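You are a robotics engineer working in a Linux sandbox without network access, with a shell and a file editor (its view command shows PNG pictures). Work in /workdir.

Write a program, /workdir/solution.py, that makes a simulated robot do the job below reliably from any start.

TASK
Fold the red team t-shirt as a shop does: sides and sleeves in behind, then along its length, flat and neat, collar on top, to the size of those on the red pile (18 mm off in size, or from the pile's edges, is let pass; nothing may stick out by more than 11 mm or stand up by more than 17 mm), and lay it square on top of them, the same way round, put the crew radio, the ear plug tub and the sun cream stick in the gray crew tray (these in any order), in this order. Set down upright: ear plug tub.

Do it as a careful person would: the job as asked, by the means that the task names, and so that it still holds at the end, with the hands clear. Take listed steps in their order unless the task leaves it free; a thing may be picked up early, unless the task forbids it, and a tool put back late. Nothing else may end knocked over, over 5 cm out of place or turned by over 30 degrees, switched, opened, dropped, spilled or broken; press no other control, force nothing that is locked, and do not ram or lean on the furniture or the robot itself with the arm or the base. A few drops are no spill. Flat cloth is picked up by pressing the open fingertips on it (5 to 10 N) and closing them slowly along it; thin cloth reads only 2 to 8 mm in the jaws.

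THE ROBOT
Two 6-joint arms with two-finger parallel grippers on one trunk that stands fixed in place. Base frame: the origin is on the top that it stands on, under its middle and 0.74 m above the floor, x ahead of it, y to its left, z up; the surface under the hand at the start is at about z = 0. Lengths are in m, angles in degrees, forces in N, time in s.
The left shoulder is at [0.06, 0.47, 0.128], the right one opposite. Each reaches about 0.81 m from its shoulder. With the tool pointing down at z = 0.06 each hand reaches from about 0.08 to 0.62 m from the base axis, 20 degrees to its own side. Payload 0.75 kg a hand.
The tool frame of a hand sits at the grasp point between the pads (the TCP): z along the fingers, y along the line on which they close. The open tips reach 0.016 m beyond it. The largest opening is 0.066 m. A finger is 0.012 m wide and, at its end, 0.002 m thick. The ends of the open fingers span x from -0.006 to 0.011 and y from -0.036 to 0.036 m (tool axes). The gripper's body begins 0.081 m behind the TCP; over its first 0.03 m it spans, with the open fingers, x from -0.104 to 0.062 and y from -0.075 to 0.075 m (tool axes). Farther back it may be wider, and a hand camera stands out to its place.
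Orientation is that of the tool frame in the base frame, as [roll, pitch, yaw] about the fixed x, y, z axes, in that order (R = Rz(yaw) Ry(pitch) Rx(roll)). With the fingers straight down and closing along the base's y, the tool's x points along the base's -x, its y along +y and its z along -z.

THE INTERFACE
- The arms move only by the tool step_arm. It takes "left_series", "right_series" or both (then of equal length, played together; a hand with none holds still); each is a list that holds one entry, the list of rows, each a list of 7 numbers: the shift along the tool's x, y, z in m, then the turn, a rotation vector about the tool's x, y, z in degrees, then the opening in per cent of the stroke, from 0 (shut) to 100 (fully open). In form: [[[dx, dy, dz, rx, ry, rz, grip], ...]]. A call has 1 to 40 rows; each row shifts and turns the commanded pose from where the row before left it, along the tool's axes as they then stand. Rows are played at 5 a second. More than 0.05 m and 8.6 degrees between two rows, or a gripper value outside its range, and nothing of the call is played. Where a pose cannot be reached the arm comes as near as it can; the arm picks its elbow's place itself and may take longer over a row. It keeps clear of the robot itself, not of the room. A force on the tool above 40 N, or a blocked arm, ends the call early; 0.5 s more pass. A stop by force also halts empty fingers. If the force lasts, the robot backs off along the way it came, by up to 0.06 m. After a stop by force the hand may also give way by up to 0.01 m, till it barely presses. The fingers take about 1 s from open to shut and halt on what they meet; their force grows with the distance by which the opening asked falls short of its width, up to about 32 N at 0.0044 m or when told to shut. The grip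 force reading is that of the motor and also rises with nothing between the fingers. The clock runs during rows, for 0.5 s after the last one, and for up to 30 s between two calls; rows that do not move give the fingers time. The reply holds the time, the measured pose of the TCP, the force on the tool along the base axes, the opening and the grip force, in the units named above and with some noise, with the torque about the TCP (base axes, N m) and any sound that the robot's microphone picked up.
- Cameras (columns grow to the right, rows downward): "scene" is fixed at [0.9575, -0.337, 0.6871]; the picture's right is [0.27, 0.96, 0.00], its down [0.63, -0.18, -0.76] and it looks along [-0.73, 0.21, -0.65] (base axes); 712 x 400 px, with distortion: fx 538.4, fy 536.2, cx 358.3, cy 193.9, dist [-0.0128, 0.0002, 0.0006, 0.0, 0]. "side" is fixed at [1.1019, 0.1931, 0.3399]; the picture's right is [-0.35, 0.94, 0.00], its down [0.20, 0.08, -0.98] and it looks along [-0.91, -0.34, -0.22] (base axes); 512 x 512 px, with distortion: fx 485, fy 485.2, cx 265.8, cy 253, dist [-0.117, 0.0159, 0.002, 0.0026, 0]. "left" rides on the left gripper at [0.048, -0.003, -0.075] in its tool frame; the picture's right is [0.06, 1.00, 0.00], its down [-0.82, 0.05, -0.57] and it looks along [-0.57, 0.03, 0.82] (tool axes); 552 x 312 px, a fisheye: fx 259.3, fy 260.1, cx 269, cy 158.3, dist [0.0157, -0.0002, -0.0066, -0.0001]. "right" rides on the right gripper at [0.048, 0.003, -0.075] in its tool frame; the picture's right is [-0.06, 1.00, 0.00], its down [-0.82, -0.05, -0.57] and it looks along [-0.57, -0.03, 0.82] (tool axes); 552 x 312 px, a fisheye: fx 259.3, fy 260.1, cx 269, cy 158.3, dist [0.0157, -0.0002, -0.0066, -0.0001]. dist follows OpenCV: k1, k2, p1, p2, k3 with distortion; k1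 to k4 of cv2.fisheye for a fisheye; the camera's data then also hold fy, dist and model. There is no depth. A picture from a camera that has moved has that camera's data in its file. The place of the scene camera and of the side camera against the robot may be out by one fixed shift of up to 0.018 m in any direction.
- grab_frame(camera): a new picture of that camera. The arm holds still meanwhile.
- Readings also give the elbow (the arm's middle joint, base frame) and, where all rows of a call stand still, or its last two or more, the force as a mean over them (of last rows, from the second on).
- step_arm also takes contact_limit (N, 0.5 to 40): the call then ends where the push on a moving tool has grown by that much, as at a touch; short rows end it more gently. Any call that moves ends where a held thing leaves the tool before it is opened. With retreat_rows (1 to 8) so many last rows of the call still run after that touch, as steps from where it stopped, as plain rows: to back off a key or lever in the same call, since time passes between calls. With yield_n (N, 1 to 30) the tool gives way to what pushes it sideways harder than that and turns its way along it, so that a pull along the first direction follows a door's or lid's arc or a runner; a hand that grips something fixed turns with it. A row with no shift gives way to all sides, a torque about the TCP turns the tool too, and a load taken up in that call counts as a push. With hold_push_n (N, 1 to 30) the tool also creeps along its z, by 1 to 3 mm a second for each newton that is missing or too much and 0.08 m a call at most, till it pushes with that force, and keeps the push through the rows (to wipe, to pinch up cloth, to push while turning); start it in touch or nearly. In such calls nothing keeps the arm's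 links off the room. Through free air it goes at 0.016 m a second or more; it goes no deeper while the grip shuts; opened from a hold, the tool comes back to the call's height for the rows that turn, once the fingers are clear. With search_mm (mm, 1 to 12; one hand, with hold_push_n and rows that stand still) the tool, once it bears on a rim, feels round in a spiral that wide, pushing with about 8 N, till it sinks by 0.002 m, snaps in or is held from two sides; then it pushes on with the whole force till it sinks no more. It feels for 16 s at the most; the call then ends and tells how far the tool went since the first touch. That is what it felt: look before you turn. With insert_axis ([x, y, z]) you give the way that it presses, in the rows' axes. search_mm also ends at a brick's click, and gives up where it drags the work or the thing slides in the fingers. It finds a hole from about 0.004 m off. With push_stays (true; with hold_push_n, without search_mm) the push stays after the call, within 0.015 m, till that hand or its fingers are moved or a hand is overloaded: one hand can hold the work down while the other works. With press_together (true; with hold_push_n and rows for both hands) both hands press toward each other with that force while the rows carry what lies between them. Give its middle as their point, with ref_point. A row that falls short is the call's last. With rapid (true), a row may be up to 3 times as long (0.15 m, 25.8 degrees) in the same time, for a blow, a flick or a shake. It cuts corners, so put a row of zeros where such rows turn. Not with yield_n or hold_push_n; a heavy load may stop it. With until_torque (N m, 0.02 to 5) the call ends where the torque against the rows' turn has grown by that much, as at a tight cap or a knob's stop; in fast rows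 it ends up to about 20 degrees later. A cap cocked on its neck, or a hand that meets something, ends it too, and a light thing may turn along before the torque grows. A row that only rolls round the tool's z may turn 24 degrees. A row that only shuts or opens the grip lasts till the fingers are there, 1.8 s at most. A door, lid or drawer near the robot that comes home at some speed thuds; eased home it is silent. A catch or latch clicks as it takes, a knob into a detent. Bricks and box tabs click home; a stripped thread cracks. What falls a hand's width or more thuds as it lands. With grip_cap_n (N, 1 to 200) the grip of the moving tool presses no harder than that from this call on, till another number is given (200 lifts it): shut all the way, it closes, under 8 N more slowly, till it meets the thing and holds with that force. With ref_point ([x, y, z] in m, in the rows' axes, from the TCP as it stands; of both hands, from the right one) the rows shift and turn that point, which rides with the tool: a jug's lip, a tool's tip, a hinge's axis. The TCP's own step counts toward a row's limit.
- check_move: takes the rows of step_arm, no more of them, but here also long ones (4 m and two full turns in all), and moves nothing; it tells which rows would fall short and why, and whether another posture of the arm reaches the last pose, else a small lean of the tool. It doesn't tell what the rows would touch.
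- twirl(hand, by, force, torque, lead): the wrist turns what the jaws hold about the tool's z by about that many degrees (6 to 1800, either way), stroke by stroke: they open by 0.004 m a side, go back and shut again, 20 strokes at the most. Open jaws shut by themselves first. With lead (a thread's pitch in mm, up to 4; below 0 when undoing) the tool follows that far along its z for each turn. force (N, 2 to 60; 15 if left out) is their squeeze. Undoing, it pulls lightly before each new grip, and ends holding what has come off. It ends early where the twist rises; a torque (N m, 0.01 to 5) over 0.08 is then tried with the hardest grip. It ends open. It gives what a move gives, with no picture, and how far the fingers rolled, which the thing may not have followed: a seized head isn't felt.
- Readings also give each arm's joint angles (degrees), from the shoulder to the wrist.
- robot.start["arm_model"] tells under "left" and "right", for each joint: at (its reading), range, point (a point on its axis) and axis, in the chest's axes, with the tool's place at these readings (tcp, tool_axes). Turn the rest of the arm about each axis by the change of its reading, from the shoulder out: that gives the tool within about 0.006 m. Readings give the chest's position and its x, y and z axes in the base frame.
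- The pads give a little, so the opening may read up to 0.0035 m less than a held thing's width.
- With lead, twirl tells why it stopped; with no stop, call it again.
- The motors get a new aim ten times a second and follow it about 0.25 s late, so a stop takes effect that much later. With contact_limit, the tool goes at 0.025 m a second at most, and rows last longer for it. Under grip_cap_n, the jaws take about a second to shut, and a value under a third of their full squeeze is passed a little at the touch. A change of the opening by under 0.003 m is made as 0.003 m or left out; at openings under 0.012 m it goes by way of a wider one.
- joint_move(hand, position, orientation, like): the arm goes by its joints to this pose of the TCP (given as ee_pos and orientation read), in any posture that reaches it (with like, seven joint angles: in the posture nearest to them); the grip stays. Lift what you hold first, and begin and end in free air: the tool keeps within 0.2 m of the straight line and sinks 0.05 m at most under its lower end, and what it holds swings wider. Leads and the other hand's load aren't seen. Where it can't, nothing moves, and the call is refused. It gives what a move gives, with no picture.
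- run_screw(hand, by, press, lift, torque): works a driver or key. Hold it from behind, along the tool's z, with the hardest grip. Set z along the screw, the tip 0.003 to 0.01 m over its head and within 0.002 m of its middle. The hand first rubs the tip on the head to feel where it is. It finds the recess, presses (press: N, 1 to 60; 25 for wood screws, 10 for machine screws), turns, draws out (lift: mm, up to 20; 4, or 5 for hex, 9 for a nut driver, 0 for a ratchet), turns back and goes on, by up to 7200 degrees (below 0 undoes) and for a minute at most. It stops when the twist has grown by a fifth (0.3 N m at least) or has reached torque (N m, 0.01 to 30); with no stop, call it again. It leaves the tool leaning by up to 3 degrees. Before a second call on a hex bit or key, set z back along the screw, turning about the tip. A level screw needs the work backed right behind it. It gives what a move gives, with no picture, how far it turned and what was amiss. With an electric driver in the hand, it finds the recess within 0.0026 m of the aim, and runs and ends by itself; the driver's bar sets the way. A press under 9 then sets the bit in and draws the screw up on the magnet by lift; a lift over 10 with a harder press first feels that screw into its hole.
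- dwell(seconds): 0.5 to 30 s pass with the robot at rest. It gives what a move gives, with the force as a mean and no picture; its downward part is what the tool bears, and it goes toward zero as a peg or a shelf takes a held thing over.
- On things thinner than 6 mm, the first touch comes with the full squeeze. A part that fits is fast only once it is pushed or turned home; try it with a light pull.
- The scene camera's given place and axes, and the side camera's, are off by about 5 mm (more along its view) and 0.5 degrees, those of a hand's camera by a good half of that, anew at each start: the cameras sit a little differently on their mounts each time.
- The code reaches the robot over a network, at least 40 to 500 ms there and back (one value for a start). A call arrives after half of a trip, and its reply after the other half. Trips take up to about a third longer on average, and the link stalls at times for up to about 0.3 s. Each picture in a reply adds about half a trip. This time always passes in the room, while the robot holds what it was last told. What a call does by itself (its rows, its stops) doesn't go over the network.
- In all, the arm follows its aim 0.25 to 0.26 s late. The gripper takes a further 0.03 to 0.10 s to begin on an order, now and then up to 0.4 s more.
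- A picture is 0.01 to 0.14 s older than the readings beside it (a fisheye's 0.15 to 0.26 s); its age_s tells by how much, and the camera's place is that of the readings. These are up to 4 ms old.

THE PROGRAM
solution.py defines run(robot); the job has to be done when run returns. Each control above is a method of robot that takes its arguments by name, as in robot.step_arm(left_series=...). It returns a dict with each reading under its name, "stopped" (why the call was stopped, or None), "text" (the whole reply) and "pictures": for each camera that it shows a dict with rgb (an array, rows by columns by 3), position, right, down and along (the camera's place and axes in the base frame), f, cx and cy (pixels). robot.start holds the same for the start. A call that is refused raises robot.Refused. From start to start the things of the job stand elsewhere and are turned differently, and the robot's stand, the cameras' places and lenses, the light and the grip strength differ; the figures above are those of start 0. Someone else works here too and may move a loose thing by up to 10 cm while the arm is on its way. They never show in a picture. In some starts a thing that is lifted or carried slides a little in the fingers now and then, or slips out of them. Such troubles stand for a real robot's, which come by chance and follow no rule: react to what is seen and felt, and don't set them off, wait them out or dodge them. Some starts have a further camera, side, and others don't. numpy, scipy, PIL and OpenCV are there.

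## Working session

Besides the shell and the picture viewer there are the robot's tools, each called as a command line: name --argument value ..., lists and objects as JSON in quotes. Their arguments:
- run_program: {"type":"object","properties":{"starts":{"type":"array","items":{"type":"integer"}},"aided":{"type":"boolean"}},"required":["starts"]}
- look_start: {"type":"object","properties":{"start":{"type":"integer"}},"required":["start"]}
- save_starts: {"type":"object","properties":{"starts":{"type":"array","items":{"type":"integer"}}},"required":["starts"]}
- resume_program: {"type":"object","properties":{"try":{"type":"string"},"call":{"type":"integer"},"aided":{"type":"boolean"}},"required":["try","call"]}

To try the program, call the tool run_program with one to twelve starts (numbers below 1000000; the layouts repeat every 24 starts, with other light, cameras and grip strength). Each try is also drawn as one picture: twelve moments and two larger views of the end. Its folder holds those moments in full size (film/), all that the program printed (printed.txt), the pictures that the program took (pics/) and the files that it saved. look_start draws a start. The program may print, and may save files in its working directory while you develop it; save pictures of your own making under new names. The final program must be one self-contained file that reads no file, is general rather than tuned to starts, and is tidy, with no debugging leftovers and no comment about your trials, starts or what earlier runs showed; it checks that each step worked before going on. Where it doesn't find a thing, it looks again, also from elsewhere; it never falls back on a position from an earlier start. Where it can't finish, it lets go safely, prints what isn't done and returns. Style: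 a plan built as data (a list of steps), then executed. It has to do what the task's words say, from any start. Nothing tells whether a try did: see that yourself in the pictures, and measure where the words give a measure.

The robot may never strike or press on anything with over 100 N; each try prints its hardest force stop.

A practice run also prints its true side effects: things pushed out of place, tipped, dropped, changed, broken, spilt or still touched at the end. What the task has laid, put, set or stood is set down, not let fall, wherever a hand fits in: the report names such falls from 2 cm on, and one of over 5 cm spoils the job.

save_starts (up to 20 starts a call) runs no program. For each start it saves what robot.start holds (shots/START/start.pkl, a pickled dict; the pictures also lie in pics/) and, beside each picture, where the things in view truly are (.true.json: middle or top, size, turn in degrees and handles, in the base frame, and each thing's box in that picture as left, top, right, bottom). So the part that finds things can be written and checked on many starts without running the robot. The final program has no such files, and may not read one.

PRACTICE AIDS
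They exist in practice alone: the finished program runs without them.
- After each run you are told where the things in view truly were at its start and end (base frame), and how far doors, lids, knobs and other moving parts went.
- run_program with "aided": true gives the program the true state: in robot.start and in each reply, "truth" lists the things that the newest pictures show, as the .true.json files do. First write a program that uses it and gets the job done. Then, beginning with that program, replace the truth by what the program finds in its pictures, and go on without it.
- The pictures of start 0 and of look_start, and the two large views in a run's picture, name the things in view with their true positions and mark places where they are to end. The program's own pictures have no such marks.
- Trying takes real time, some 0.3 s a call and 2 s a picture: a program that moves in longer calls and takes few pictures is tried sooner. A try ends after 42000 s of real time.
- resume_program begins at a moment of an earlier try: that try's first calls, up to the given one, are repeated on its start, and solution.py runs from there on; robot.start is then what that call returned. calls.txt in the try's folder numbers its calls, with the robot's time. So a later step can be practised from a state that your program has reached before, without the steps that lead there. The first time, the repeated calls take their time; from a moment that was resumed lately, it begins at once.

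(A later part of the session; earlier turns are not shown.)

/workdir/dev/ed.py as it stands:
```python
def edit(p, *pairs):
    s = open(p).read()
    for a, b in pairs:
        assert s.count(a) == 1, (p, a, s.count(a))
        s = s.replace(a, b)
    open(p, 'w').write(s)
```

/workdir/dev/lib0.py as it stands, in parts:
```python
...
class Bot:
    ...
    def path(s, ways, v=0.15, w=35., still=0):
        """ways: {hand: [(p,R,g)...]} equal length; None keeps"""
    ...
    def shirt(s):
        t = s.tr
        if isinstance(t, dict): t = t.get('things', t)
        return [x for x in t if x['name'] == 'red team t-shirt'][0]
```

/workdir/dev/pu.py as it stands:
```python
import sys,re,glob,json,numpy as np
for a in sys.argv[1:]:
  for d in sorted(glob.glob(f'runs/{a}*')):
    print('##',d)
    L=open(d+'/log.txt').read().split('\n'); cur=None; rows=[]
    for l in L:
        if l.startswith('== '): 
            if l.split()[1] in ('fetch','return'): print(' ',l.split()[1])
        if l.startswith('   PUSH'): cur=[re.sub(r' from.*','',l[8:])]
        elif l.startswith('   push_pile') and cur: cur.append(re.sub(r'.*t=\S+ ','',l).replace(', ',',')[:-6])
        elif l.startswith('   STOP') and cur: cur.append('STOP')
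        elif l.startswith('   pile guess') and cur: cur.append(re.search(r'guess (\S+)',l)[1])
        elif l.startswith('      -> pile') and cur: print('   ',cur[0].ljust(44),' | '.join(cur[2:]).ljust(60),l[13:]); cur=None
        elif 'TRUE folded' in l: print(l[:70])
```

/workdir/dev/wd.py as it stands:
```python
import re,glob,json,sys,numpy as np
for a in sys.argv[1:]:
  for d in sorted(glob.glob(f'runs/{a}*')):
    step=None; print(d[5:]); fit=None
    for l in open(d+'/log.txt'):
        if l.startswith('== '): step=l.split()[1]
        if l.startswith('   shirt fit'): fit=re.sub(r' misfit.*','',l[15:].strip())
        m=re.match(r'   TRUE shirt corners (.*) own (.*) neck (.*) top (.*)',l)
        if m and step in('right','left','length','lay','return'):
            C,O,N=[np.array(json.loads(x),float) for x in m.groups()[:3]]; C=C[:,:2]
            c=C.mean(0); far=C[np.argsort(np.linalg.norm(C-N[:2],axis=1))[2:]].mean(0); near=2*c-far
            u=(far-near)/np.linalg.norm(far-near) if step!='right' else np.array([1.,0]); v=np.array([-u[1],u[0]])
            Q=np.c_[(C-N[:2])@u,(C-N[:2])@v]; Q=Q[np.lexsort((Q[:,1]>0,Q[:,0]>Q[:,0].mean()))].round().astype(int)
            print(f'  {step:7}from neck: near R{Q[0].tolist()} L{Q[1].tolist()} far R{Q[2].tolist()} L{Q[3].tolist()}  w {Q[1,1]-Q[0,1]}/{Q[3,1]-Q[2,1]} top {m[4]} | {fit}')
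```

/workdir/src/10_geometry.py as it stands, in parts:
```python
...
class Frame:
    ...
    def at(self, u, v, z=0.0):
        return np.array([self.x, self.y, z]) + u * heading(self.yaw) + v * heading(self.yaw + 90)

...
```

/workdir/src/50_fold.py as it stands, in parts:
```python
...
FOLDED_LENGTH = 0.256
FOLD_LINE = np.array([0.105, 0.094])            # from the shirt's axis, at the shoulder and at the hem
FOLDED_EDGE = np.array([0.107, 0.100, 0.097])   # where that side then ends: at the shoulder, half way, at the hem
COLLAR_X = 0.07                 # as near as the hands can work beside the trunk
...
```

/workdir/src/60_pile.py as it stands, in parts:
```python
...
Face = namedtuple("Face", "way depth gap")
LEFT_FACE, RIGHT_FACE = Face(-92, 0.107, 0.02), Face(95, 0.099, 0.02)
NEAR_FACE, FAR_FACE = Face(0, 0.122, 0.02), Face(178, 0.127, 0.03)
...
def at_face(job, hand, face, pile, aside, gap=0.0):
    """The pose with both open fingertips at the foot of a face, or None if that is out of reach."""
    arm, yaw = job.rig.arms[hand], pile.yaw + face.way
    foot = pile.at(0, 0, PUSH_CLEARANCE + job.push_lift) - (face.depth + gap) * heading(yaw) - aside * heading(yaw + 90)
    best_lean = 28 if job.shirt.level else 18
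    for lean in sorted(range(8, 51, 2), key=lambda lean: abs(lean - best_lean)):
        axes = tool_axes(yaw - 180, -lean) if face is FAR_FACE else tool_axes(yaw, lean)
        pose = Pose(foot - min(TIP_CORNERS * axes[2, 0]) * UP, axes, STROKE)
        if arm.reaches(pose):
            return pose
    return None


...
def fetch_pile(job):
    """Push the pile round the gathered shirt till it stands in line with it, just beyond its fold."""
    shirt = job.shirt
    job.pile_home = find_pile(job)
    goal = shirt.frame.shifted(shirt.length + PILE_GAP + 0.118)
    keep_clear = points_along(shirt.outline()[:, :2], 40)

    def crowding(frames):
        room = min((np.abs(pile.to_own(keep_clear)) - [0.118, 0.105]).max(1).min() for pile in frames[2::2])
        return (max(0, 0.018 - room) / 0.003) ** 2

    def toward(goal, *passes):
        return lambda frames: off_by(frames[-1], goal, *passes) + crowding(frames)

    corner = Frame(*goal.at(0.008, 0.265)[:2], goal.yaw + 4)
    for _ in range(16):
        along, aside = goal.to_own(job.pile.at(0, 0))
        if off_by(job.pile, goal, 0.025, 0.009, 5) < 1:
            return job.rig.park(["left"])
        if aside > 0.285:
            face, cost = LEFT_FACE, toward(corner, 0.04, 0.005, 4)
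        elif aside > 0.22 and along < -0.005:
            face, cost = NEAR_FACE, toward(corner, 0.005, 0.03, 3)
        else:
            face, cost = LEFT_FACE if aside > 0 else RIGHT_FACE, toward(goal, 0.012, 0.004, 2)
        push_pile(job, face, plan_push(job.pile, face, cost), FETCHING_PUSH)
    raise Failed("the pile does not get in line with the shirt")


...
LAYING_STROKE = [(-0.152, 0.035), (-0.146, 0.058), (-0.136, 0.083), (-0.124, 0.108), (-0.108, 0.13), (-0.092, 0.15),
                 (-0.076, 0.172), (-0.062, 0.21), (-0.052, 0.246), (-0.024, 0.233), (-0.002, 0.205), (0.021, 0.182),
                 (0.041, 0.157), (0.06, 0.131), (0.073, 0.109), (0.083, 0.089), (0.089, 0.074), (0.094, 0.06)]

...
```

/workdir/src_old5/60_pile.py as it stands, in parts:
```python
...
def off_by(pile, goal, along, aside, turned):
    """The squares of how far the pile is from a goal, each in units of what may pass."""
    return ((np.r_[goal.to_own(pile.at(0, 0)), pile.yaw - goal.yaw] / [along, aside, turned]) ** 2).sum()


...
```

View /workdir/view/a.png

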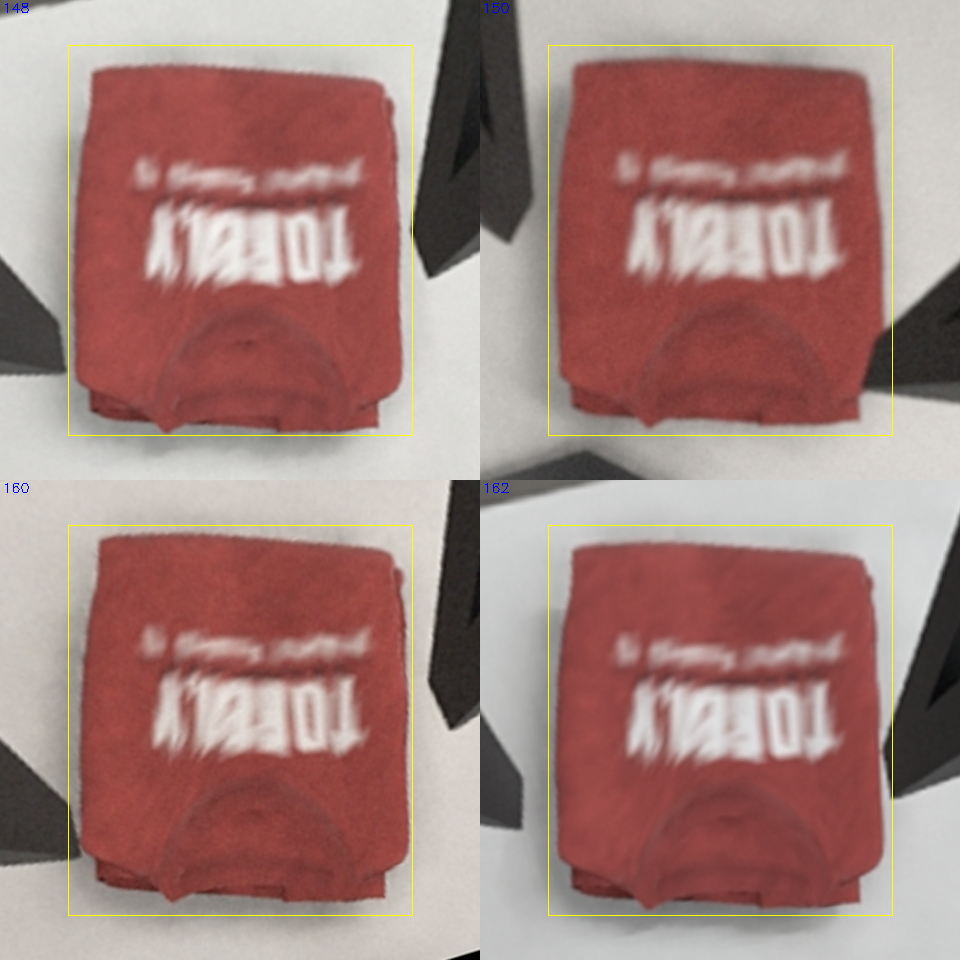

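```bash
cd /workdir
python3 - <<'E'
import sys; sys.path.insert(0,'dev')
from ed import edit
edit('src/50_fold.py', ("np.array([0.105, 0.094])   ","np.array([0.100, 0.096])   "),("np.array([0.107, 0.100, 0.097])","np.array([0.102, 0.099, 0.099])"))
edit('src/60_pile.py', ("best_lean = 28 if job.shirt.level else 18","best_lean = 18 if face is LEFT_FACE and not job.shirt.level else 28"),
("Face(-92, 0.107, 0.02)","Face(-93, 0.106, 0.02)"),
("goal.at(0.008, 0.265)","goal.at(0.004, 0.265)"),
("        if off_by(job.pile, goal, 0.025, 0.009, 5) < 1:\n","        if along < 0.05 and abs(aside) < 0.008 and abs(job.pile.yaw - goal.yaw) < 4.5:\n"),
('''(-0.052, 0.246), (-0.024, 0.233), (-0.002, 0.205), (0.021, 0.182),
                 (0.041, 0.157), (0.06, 0.131), (0.073, 0.109), (0.083, 0.089), (0.089, 0.074), (0.094, 0.06)]''',
'''(-0.05, 0.249), (-0.019, 0.235), (0.004, 0.205), (0.027, 0.183),
                 (0.047, 0.158), (0.066, 0.132), (0.079, 0.11), (0.089, 0.09), (0.095, 0.075), (0.099, 0.06)]'''))
E
dev/b.sh "SIDES=(); STOP='return'"
```

```text
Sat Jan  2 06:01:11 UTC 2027
```

run_program --starts '[151,160,164,148,167,147,155,156,161,165,166,145]' --aided true

```text
start 151: the program ran to its end; ended at 344 s after 192 calls; force stops 0; side effects: none; picture: runs/069_start151/film.png
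truly, at the start (base frame, m): red team t-shirt middle [0.371, 0.05, 0.002], its own corners (two of the hem, then the upper outer ends) [[0.631, -0.132, 0.002], [0.631, 0.232, 0.003], [0.244, 0.324, 0.003], [0.244, -0.224, 0.003]], the middle of its top edge [0.147, 0.05, 0.002], 100% lying open; crew radio middle [0.572, -0.248, 0.015], turned 88.0 degrees; gray crew tray top [0.385, -0.35, 0.004], turned 90.0 degrees; ear plug tub middle [0.521, -0.332, 0.023], turned 91.0 degrees; sun cream stick middle [0.578, -0.406, 0.035], turned 102.0 degrees; gray crew tray middle [0.385, -0.35, 0.015], turned 90.0 degrees
truly, at the end (base frame, m): red team t-shirt middle [0.383, 0.478, 0.052], its own corners (two of the hem, then the upper outer ends) [[0.281, 0.409, 0.052], [0.258, 0.481, 0.051], [0.349, 0.423, 0.055], [0.341, 0.496, 0.05]], the middle of its top edge [0.277, 0.431, 0.05], 28% lying open; crew radio middle [0.572, -0.248, 0.015], turned 88.0 degrees; gray crew tray top [0.385, -0.35, 0.004], turned 90.0 degrees; ear plug tub middle [0.521, -0.332, 0.023], turned 91.0 degrees; sun cream stick middle [0.578, -0.406, 0.035], turned 102.0 degrees; folded team t-shirt middle [0.378, 0.476, 0.031], turned 111.0 degrees; gray crew tray middle [0.385, -0.35, 0.015], turned 90.0 degrees; folded team t-shirt middle [0.374, 0.474, 0.01], turned 110.0 degrees
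== end t=344 real=2776 call=192

start 160: the program ran to its end; ended at 338 s after 189 calls; force stops 0; side effects: none; picture: runs/069_start160/film.png
truly, at the start (base frame, m): red team t-shirt middle [0.321, 0.05, 0.002], its own corners (two of the hem, then the upper outer ends) [[0.581, -0.132, 0.002], [0.581, 0.232, 0.003], [0.194, 0.324, 0.003], [0.194, -0.224, 0.003]], the middle of its top edge [0.097, 0.05, 0.002], 100% lying open; crew radio middle [0.372, -0.196, 0.015], turned 69.0 degrees; gray crew tray top [0.335, -0.35, 0.004], turned 90.0 degrees; ear plug tub middle [0.492, -0.316, 0.023], turned 80.0 degrees; sun cream stick middle [0.476, -0.453, 0.035], turned 111.0 degrees; gray crew tray middle [0.335, -0.35, 0.015], turned 90.0 degrees
truly, at the end (base frame, m): red team t-shirt middle [0.376, 0.488, 0.05], its own corners (two of the hem, then the upper outer ends) [[0.25, 0.479, 0.029], [0.275, 0.571, 0.037], [0.313, 0.463, 0.055], [0.355, 0.539, 0.05]], the middle of its top edge [0.264, 0.506, 0.042], 29% lying open; crew radio middle [0.372, -0.196, 0.015], turned 69.0 degrees; gray crew tray top [0.335, -0.35, 0.004], turned 90.0 degrees; ear plug tub middle [0.492, -0.316, 0.023], turned 80.0 degrees; sun cream stick middle [0.476, -0.453, 0.035], turned 111.0 degrees; gray crew tray middle [0.335, -0.35, 0.015], turned 90.0 degrees; folded team t-shirt middle [0.392, 0.486, 0.031], turned 73.0 degrees; folded team t-shirt middle [0.382, 0.492, 0.01], turned 75.0 degrees
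== end t=338 real=2867 call=189

start 164: the program ran to its end; ended at 492 s after 206 calls; force stops 0; side effects: none; picture: runs/069_start164/film.png
truly, at the start (base frame, m): red team t-shirt middle [0.321, 0.1, 0.002], its own corners (two of the hem, then the upper outer ends) [[0.581, -0.082, 0.002], [0.581, 0.282, 0.003], [0.194, 0.374, 0.003], [0.194, -0.174, 0.003]], the middle of its top edge [0.097, 0.1, 0.002], 100% lying open; crew radio middle [0.508, -0.21, 0.015], turned 91.0 degrees; gray crew tray top [0.335, -0.3, 0.004], turned 90.0 degrees; ear plug tub middle [0.491, -0.293, 0.023], turned 87.0 degrees; sun cream stick middle [0.391, -0.425, 0.035], turned 86.0 degrees; folded team t-shirt middle [0.329, 0.533, 0.031], turned 114.0 degrees; folded team t-shirt middle [0.332, 0.529, 0.01], turned 111.0 degrees; gray crew tray middle [0.335, -0.3, 0.015], turned 90.0 degrees
truly, at the end (base frame, m): red team t-shirt middle [0.337, 0.535, 0.052], its own corners (two of the hem, then the upper outer ends) [[0.245, 0.455, 0.05], [0.213, 0.516, 0.05], [0.31, 0.467, 0.055], [0.276, 0.565, 0.051]], the middle of its top edge [0.239, 0.469, 0.05], 28% lying open; crew radio middle [0.508, -0.21, 0.015], turned 91.0 degrees; gray crew tray top [0.335, -0.3, 0.004], turned 90.0 degrees; ear plug tub middle [0.491, -0.293, 0.023], turned 87.0 degrees; sun cream stick middle [0.391, -0.425, 0.035], turned 86.0 degrees; gray crew tray middle [0.335, -0.3, 0.015], turned 90.0 degrees; folded team t-shirt middle [0.334, 0.538, 0.031], turned 118.0 degrees; folded team t-shirt middle [0.327, 0.534, 0.01], turned 117.0 degrees
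   STOP 136 step_arm stopped in row 7 (left hand): the held thing left the tool; the commanded pose is now the measured one | time_s: 296.1 left_ee_pos: [0.3181, 0.1175, 0.0261] left_orientation: [-177.8, 34.5, 94.8] left_ft_force: [-2.1, 1.6, 4.7] left_wrist_torque: [0.03, 0.0, 0.01] left_width: 0.016 left_grip_force: 3.8 left_joint angles: [43.0, 15.4, 0.0, 119.3, 52.8, 30.8, -85.9] left_elbow: [0.1601, 0.3771, 0.4021] r
== end t=490 real=3042 call=206

start 148: the program ran to its end; ended at 391 s after 204 calls; force stops 0; side effects: none; picture: runs/069_start148/film.png
truly, at the start (base frame, m): red team t-shirt middle [0.321, 0.05, 0.002], its own corners (two of the hem, then the upper outer ends) [[0.581, -0.132, 0.002], [0.581, 0.232, 0.003], [0.194, 0.324, 0.003], [0.194, -0.224, 0.003]], the middle of its top edge [0.097, 0.05, 0.002], 100% lying open; crew radio middle [0.504, -0.226, 0.015], turned 84.0 degrees; gray crew tray top [0.335, -0.35, 0.004], turned 90.0 degrees; ear plug tub middle [0.504, -0.359, 0.023], turned 110.0 degrees; sun cream stick middle [0.48, -0.448, 0.035], turned 98.0 degrees; folded team t-shirt middle [0.397, 0.485, 0.031], turned 78.0 degrees; folded team t-shirt middle [0.399, 0.486, 0.01], turned 75.0 degrees; gray crew tray middle [0.335, -0.35, 0.015], turned 90.0 degrees
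truly, at the end (base frame, m): red team t-shirt middle [0.396, 0.486, 0.051], its own corners (two of the hem, then the upper outer ends) [[0.259, 0.438, 0.032], [0.295, 0.562, 0.048], [0.347, 0.45, 0.054], [0.342, 0.513, 0.047]], the middle of its top edge [0.281, 0.502, 0.043], 30% lying open; crew radio middle [0.504, -0.226, 0.015], turned 84.0 degrees; gray crew tray top [0.335, -0.35, 0.004], turned 90.0 degrees; ear plug tub middle [0.504, -0.359, 0.023], turned 110.0 degrees; sun cream stick middle [0.48, -0.448, 0.035], turned 98.0 degrees; gray crew tray middle [0.335, -0.35, 0.015], turned 90.0 degrees; folded team t-shirt middle [0.409, 0.485, 0.031], turned 79.0 degrees; folded team t-shirt middle [0.402, 0.491, 0.01], turned 81.0 degrees
   STOP 84 step_arm stopped in row 6 (left hand): the held thing left the tool; the commanded pose is now the measured one | time_s: 126.8 left_ee_pos: [0.3452, 0.13, 0.0217] left_orientation: [177.8, 33.9, 89.6] left_ft_force: [-0.2, 1.6, 3.3] left_wrist_torque: [0.0, 0.06, 0.01] left_width: 0.0362 left_grip_force: 0.1 left_joint angles: [39.4, 17.2, 0.0, 117.2, 51.3, 31.5, -91.8] left_elbow: [0.1719, 0.378, 0.3969] righ
== end t=390 real=3228 call=204

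start 167: the program ran to its end; ended at 335 s after 192 calls; force stops 0; side effects: none; picture: runs/069_start167/film.png
truly, at the start (base frame, m): red team t-shirt middle [0.371, 0.1, 0.002], its own corners (two of the hem, then the upper outer ends) [[0.631, -0.082, 0.002], [0.631, 0.282, 0.003], [0.244, 0.374, 0.003], [0.244, -0.174, 0.003]], the middle of its top edge [0.147, 0.1, 0.002], 100% lying open; crew radio middle [0.563, -0.211, 0.015], turned 76.0 degrees; gray crew tray top [0.385, -0.3, 0.004], turned 90.0 degrees; ear plug tub middle [0.532, -0.333, 0.023], turned 113.0 degrees; sun cream stick middle [0.547, -0.407, 0.035], turned 64.0 degrees; gray crew tray middle [0.385, -0.3, 0.015], turned 90.0 degrees
truly, at the end (base frame, m): red team t-shirt middle [0.408, 0.518, 0.051], its own corners (two of the hem, then the upper outer ends) [[0.309, 0.432, 0.027], [0.285, 0.533, 0.031], [0.355, 0.468, 0.053], [0.364, 0.523, 0.046]], the middle of its top edge [0.298, 0.495, 0.038], 28% lying open; crew radio middle [0.563, -0.211, 0.015], turned 76.0 degrees; gray crew tray top [0.385, -0.3, 0.004], turned 90.0 degrees; ear plug tub middle [0.532, -0.333, 0.023], turned 113.0 degrees; sun cream stick middle [0.547, -0.407, 0.035], turned 64.0 degrees; gray crew tray middle [0.385, -0.3, 0.015], turned 90.0 degrees; folded team t-shirt middle [0.432, 0.513, 0.031], turned 105.0 degrees; folded team t-shirt middle [0.425, 0.502, 0.01], turned 104.0 degrees
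== end t=335 real=2577 call=192

start 147: the program ran to its end; ended at 413 s after 194 calls; force stops 0; side effects: none; picture: runs/069_start147/film.png
truly, at the start (base frame, m): red team t-shirt middle [0.321, 0.1, 0.002], its own corners (two of the hem, then the upper outer ends) [[0.581, -0.082, 0.002], [0.581, 0.282, 0.003], [0.194, 0.374, 0.003], [0.194, -0.174, 0.003]], the middle of its top edge [0.097, 0.1, 0.002], 100% lying open; crew radio middle [0.499, -0.222, 0.015], turned 85.0 degrees; gray crew tray top [0.335, -0.3, 0.004], turned 90.0 degrees; ear plug tub middle [0.527, -0.3, 0.023], turned 117.0 degrees; sun cream stick middle [0.49, -0.369, 0.035], turned 118.0 degrees; gray crew tray middle [0.335, -0.3, 0.015], turned 90.0 degrees
truly, at the end (base frame, m): red team t-shirt middle [0.416, 0.473, 0.051], its own corners (two of the hem, then the upper outer ends) [[0.294, 0.412, 0.049], [0.301, 0.524, 0.051], [0.362, 0.43, 0.054], [0.385, 0.525, 0.052]], the middle of its top edge [0.295, 0.461, 0.049], 29% lying open; crew radio middle [0.499, -0.222, 0.015], turned 85.0 degrees; gray crew tray top [0.335, -0.3, 0.004], turned 90.0 degrees; ear plug tub middle [0.527, -0.3, 0.023], turned 117.0 degrees; sun cream stick middle [0.49, -0.369, 0.035], turned 118.0 degrees; gray crew tray middle [0.335, -0.3, 0.015], turned 90.0 degrees; folded team t-shirt middle [0.41, 0.478, 0.031], turned 89.0 degrees; folded team t-shirt middle [0.409, 0.476, 0.01], turned 88.0 degrees
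   STOP 136 step_arm stopped in row 7 (left hand): the held thing left the tool; the commanded pose is now the measured one | time_s: 266.1 left_ee_pos: [0.3258, 0.1217, 0.0215] left_orientation: [179.1, 33.0, 84.5] left_ft_force: [-1.6, 0.8, 4.1] left_wrist_torque: [0.06, -0.09, 0.0] left_width: 0.0183 left_grip_force: 2.7 left_joint angles: [41.3, 17.4, 0.0, 116.3, 48.9, 35.0, -92.2] left_elbow: [0.17, 0.3732, 0.397] rig
== end t=411 real=2937 call=194

start 155: the program ran to its end; ended at 361 s after 186 calls; force stops 0; side effects: none; picture: runs/069_start155/film.png
truly, at the start (base frame, m): red team t-shirt middle [0.321, 0.1, 0.002], its own corners (two of the hem, then the upper outer ends) [[0.581, -0.082, 0.002], [0.581, 0.282, 0.003], [0.194, 0.374, 0.003], [0.194, -0.174, 0.003]], the middle of its top edge [0.097, 0.1, 0.002], 100% lying open; crew radio middle [0.523, -0.219, 0.015], turned 91.0 degrees; gray crew tray top [0.335, -0.3, 0.004], turned 90.0 degrees; ear plug tub middle [0.53, -0.288, 0.023], turned 92.0 degrees; sun cream stick middle [0.504, -0.351, 0.035], turned 94.0 degrees; folded team t-shirt middle [0.417, 0.494, 0.031], turned 96.0 degrees; folded team t-shirt middle [0.416, 0.487, 0.01], turned 93.0 degrees; gray crew tray middle [0.335, -0.3, 0.015], turned 90.0 degrees
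truly, at the end (base frame, m): red team t-shirt middle [0.419, 0.498, 0.052], its own corners (two of the hem, then the upper outer ends) [[0.305, 0.459, 0.049], [0.294, 0.528, 0.051], [0.37, 0.44, 0.055], [0.392, 0.537, 0.05]], the middle of its top edge [0.306, 0.472, 0.05], 27% lying open; crew radio middle [0.523, -0.219, 0.015], turned 91.0 degrees; gray crew tray top [0.335, -0.3, 0.004], turned 90.0 degrees; ear plug tub middle [0.53, -0.288, 0.023], turned 92.0 degrees; sun cream stick middle [0.504, -0.351, 0.035], turned 94.0 degrees; gray crew tray middle [0.335, -0.3, 0.015], turned 90.0 degrees; folded team t-shirt middle [0.408, 0.499, 0.031], turned 97.0 degrees; folded team t-shirt middle [0.404, 0.493, 0.01], turned 95.0 degrees
== end t=360 real=2639 call=186

start 156: the program ran to its end; ended at 365 s after 192 calls; force stops 0; side effects: none; picture: runs/069_start156/film.png
truly, at the start (base frame, m): red team t-shirt middle [0.321, 0.05, 0.002], its own corners (two of the hem, then the upper outer ends) [[0.581, -0.132, 0.002], [0.581, 0.232, 0.003], [0.194, 0.324, 0.003], [0.194, -0.224, 0.003]], the middle of its top edge [0.097, 0.05, 0.002], 100% lying open; crew radio middle [0.506, -0.24, 0.015], turned 97.0 degrees; gray crew tray top [0.335, -0.35, 0.004], turned 90.0 degrees; ear plug tub middle [0.471, -0.339, 0.023], turned 81.0 degrees; sun cream stick middle [0.522, -0.433, 0.035], turned 108.0 degrees; folded team t-shirt middle [0.402, 0.454, 0.031], turned 88.0 degrees; folded team t-shirt middle [0.404, 0.453, 0.01], turned 85.0 degrees; gray crew tray middle [0.335, -0.35, 0.015], turned 90.0 degrees
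truly, at the end (base frame, m): red team t-shirt middle [0.406, 0.46, 0.052], its own corners (two of the hem, then the upper outer ends) [[0.284, 0.438, 0.045], [0.293, 0.507, 0.05], [0.355, 0.413, 0.055], [0.367, 0.514, 0.051]], the middle of its top edge [0.287, 0.448, 0.049], 28% lying open; crew radio middle [0.506, -0.24, 0.015], turned 97.0 degrees; gray crew tray top [0.335, -0.35, 0.004], turned 90.0 degrees; ear plug tub middle [0.471, -0.339, 0.023], turned 81.0 degrees; sun cream stick middle [0.522, -0.433, 0.035], turned 108.0 degrees; gray crew tray middle [0.335, -0.35, 0.015], turned 90.0 degrees; folded team t-shirt middle [0.414, 0.459, 0.031], turned 90.0 degrees; folded team t-shirt middle [0.405, 0.461, 0.01], turned 90.0 degrees
   STOP 84 step_arm stopped in row 9 (left hand): the held thing left the tool; the commanded pose is now the measured one | time_s: 127.1 left_ee_pos: [0.3389, 0.1251, 0.0212] left_orientation: [176.4, 34.0, 87.3] left_ft_force: [-0.5, 0.9, 3.0] left_wrist_torque: [0.04, -0.12, 0.03] left_width: 0.0154 left_grip_force: 0.7 left_joint angles: [40.6, 17.0, 0.0, 117.7, 52.2, 30.6, -93.6] left_elbow: [0.17, 0.3761, 0.397] ri
== end t=364 real=2832 call=192

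start 161: the program ran to its end; ended at 441 s after 203 calls; force stops 0; side effects: none; picture: runs/069_start161/film.png
truly, at the start (base frame, m): red team t-shirt middle [0.321, 0.05, 0.002], its own corners (two of the hem, then the upper outer ends) [[0.581, -0.132, 0.002], [0.581, 0.232, 0.003], [0.194, 0.324, 0.003], [0.194, -0.224, 0.003]], the middle of its top edge [0.097, 0.05, 0.002], 100% lying open; crew radio middle [0.422, -0.208, 0.015], turned 80.0 degrees; gray crew tray top [0.335, -0.35, 0.004], turned 90.0 degrees; ear plug tub middle [0.53, -0.242, 0.023], turned 66.0 degrees; sun cream stick middle [0.476, -0.404, 0.035], turned 100.0 degrees; folded team t-shirt middle [0.35, 0.502, 0.031], turned 109.0 degrees; folded team t-shirt middle [0.352, 0.493, 0.01], turned 106.0 degrees; gray crew tray middle [0.335, -0.35, 0.015], turned 90.0 degrees
truly, at the end (base frame, m): red team t-shirt middle [0.36, 0.513, 0.052], its own corners (two of the hem, then the upper outer ends) [[0.259, 0.425, 0.052], [0.238, 0.512, 0.054], [0.323, 0.456, 0.054], [0.309, 0.548, 0.051]], the middle of its top edge [0.254, 0.472, 0.049], 29% lying open; crew radio middle [0.422, -0.208, 0.015], turned 80.0 degrees; gray crew tray top [0.335, -0.35, 0.004], turned 90.0 degrees; ear plug tub middle [0.53, -0.242, 0.023], turned 66.0 degrees; sun cream stick middle [0.476, -0.404, 0.035], turned 100.0 degrees; gray crew tray middle [0.335, -0.35, 0.015], turned 90.0 degrees; folded team t-shirt middle [0.346, 0.51, 0.031], turned 112.0 degrees; folded team t-shirt middle [0.343, 0.506, 0.01], turned 111.0 degrees
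== end t=440 real=2995 call=203

start 165: the program ran to its end; ended at 384 s after 189 calls; force stops 0; side effects: none; picture: runs/069_start165/film.png
truly, at the start (base frame, m): red team t-shirt middle [0.321, 0.05, 0.002], its own corners (two of the hem, then the upper outer ends) [[0.581, -0.132, 0.002], [0.581, 0.232, 0.003], [0.194, 0.324, 0.003], [0.194, -0.224, 0.003]], the middle of its top edge [0.097, 0.05, 0.002], 100% lying open; crew radio middle [0.514, -0.242, 0.015], turned 125.0 degrees; gray crew tray top [0.335, -0.35, 0.004], turned 90.0 degrees; ear plug tub middle [0.507, -0.368, 0.023], turned 59.0 degrees; sun cream stick middle [0.541, -0.437, 0.035], turned 115.0 degrees; folded team t-shirt middle [0.412, 0.478, 0.031], turned 103.0 degrees; folded team t-shirt middle [0.413, 0.468, 0.01], turned 100.0 degrees; gray crew tray middle [0.335, -0.35, 0.015], turned 90.0 degrees
truly, at the end (base frame, m): red team t-shirt middle [0.425, 0.484, 0.052], its own corners (two of the hem, then the upper outer ends) [[0.325, 0.4, 0.048], [0.313, 0.493, 0.05], [0.388, 0.424, 0.053], [0.387, 0.526, 0.055]], the middle of its top edge [0.308, 0.458, 0.05], 29% lying open; crew radio middle [0.514, -0.242, 0.015], turned 125.0 degrees; gray crew tray top [0.335, -0.35, 0.004], turned 90.0 degrees; ear plug tub middle [0.507, -0.368, 0.023], turned 59.0 degrees; sun cream stick middle [0.541, -0.437, 0.035], turned 115.0 degrees; gray crew tray middle [0.335, -0.35, 0.015], turned 90.0 degrees; folded team t-shirt middle [0.416, 0.485, 0.031], turned 104.0 degrees; folded team t-shirt middle [0.413, 0.476, 0.01], turned 102.0 degrees
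   STOP 136 step_arm stopped in row 7 (left hand): the held thing left the tool; the commanded pose is now the measured one | time_s: 252.9 left_ee_pos: [0.3226, 0.1288, 0.0217] left_orientation: [-175.5, 32.9, 92.2] left_ft_force: [-2.2, 1.6, 3.6] left_wrist_torque: [0.0, -0.09, 0.04] left_width: 0.017 left_grip_force: 1.7 left_joint angles: [40.3, 16.9, 0.0, 117.2, 49.4, 36.6, -87.2] left_elbow: [0.1701, 0.377, 0.3982] r
== end t=383 real=2886 call=189

start 166: the program ran to its end; ended at 476 s after 222 calls; force stops 0; side effects: none; picture: runs/069_start166/film.png
truly, at the start (base frame, m): red team t-shirt middle [0.371, 0.05, 0.002], its own corners (two of the hem, then the upper outer ends) [[0.631, -0.132, 0.002], [0.631, 0.232, 0.003], [0.244, 0.324, 0.003], [0.244, -0.224, 0.003]], the middle of its top edge [0.147, 0.05, 0.002], 100% lying open; crew radio middle [0.521, -0.218, 0.015], turned 91.0 degrees; gray crew tray top [0.385, -0.35, 0.004], turned 90.0 degrees; ear plug tub middle [0.531, -0.315, 0.023], turned 84.0 degrees; sun cream stick middle [0.542, -0.429, 0.035], turned 81.0 degrees; folded team t-shirt middle [0.382, 0.471, 0.031], turned 103.0 degrees; folded team t-shirt middle [0.383, 0.462, 0.01], turned 100.0 degrees; gray crew tray middle [0.385, -0.35, 0.015], turned 90.0 degrees
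truly, at the end (base frame, m): red team t-shirt middle [0.4, 0.479, 0.051], its own corners (two of the hem, then the upper outer ends) [[0.286, 0.416, 0.052], [0.273, 0.503, 0.052], [0.343, 0.435, 0.051], [0.358, 0.513, 0.05]], the middle of its top edge [0.294, 0.438, 0.049], 29% lying open; crew radio middle [0.521, -0.218, 0.015], turned 91.0 degrees; gray crew tray top [0.385, -0.35, 0.004], turned 90.0 degrees; ear plug tub middle [0.531, -0.315, 0.023], turned 84.0 degrees; sun cream stick middle [0.542, -0.429, 0.035], turned 81.0 degrees; gray crew tray middle [0.385, -0.35, 0.015], turned 90.0 degrees; folded team t-shirt middle [0.39, 0.474, 0.031], turned 105.0 degrees; folded team t-shirt middle [0.387, 0.468, 0.01], turned 104.0 degrees
   STOP 90 step_arm stopped in row 8 (right hand): the held thing left the tool; the commanded pose is now the measured one | time_s: 158.7 left_ee_pos: [0.3449, 0.128, 0.0252] left_orientation: [-179.0, 36.0, 94.9] left_ft_force: [-1.4, 1.2, 2.5] left_wrist_torque: [0.0, -0.11, 0.09] left_width: 0.0232 left_grip_force: 0.1 left_joint angles: [38.9, 17.0, 0.0, 117.7, 55.6, 31.9, -91.6] left_elbow: [0.1721, 0.3791, 0.3981] 
== end t=475 real=3261 call=222

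start 145: the program ran to its end; ended at 403 s after 201 calls; force stops 0; side effects: none; picture: runs/069_start145/film.png
truly, at the start (base frame, m): red team t-shirt middle [0.321, 0.05, 0.002], its own corners (two of the hem, then the upper outer ends) [[0.581, -0.132, 0.002], [0.581, 0.232, 0.003], [0.194, 0.324, 0.003], [0.194, -0.224, 0.003]], the middle of its top edge [0.097, 0.05, 0.002], 100% lying open; crew radio middle [0.417, -0.208, 0.015], turned 77.0 degrees; gray crew tray top [0.335, -0.35, 0.004], turned 90.0 degrees; ear plug tub middle [0.501, -0.335, 0.023], turned 73.0 degrees; sun cream stick middle [0.539, -0.415, 0.035], turned 76.0 degrees; folded team t-shirt middle [0.359, 0.49, 0.031], turned 91.0 degrees; folded team t-shirt middle [0.362, 0.486, 0.01], turned 89.0 degrees; gray crew tray middle [0.335, -0.35, 0.015], turned 90.0 degrees
truly, at the end (base frame, m): red team t-shirt middle [0.366, 0.498, 0.051], its own corners (two of the hem, then the upper outer ends) [[0.244, 0.467, 0.041], [0.244, 0.538, 0.049], [0.321, 0.441, 0.055], [0.327, 0.554, 0.051]], the middle of its top edge [0.251, 0.474, 0.047], 28% lying open; crew radio middle [0.417, -0.208, 0.015], turned 77.0 degrees; gray crew tray top [0.335, -0.35, 0.004], turned 90.0 degrees; ear plug tub middle [0.501, -0.335, 0.023], turned 73.0 degrees; sun cream stick middle [0.539, -0.415, 0.035], turned 76.0 degrees; gray crew tray middle [0.335, -0.35, 0.015], turned 90.0 degrees; folded team t-shirt middle [0.373, 0.502, 0.031], turned 94.0 degrees; folded team t-shirt middle [0.359, 0.495, 0.01], turned 94.0 degrees
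== end t=402 real=2712 call=201
```

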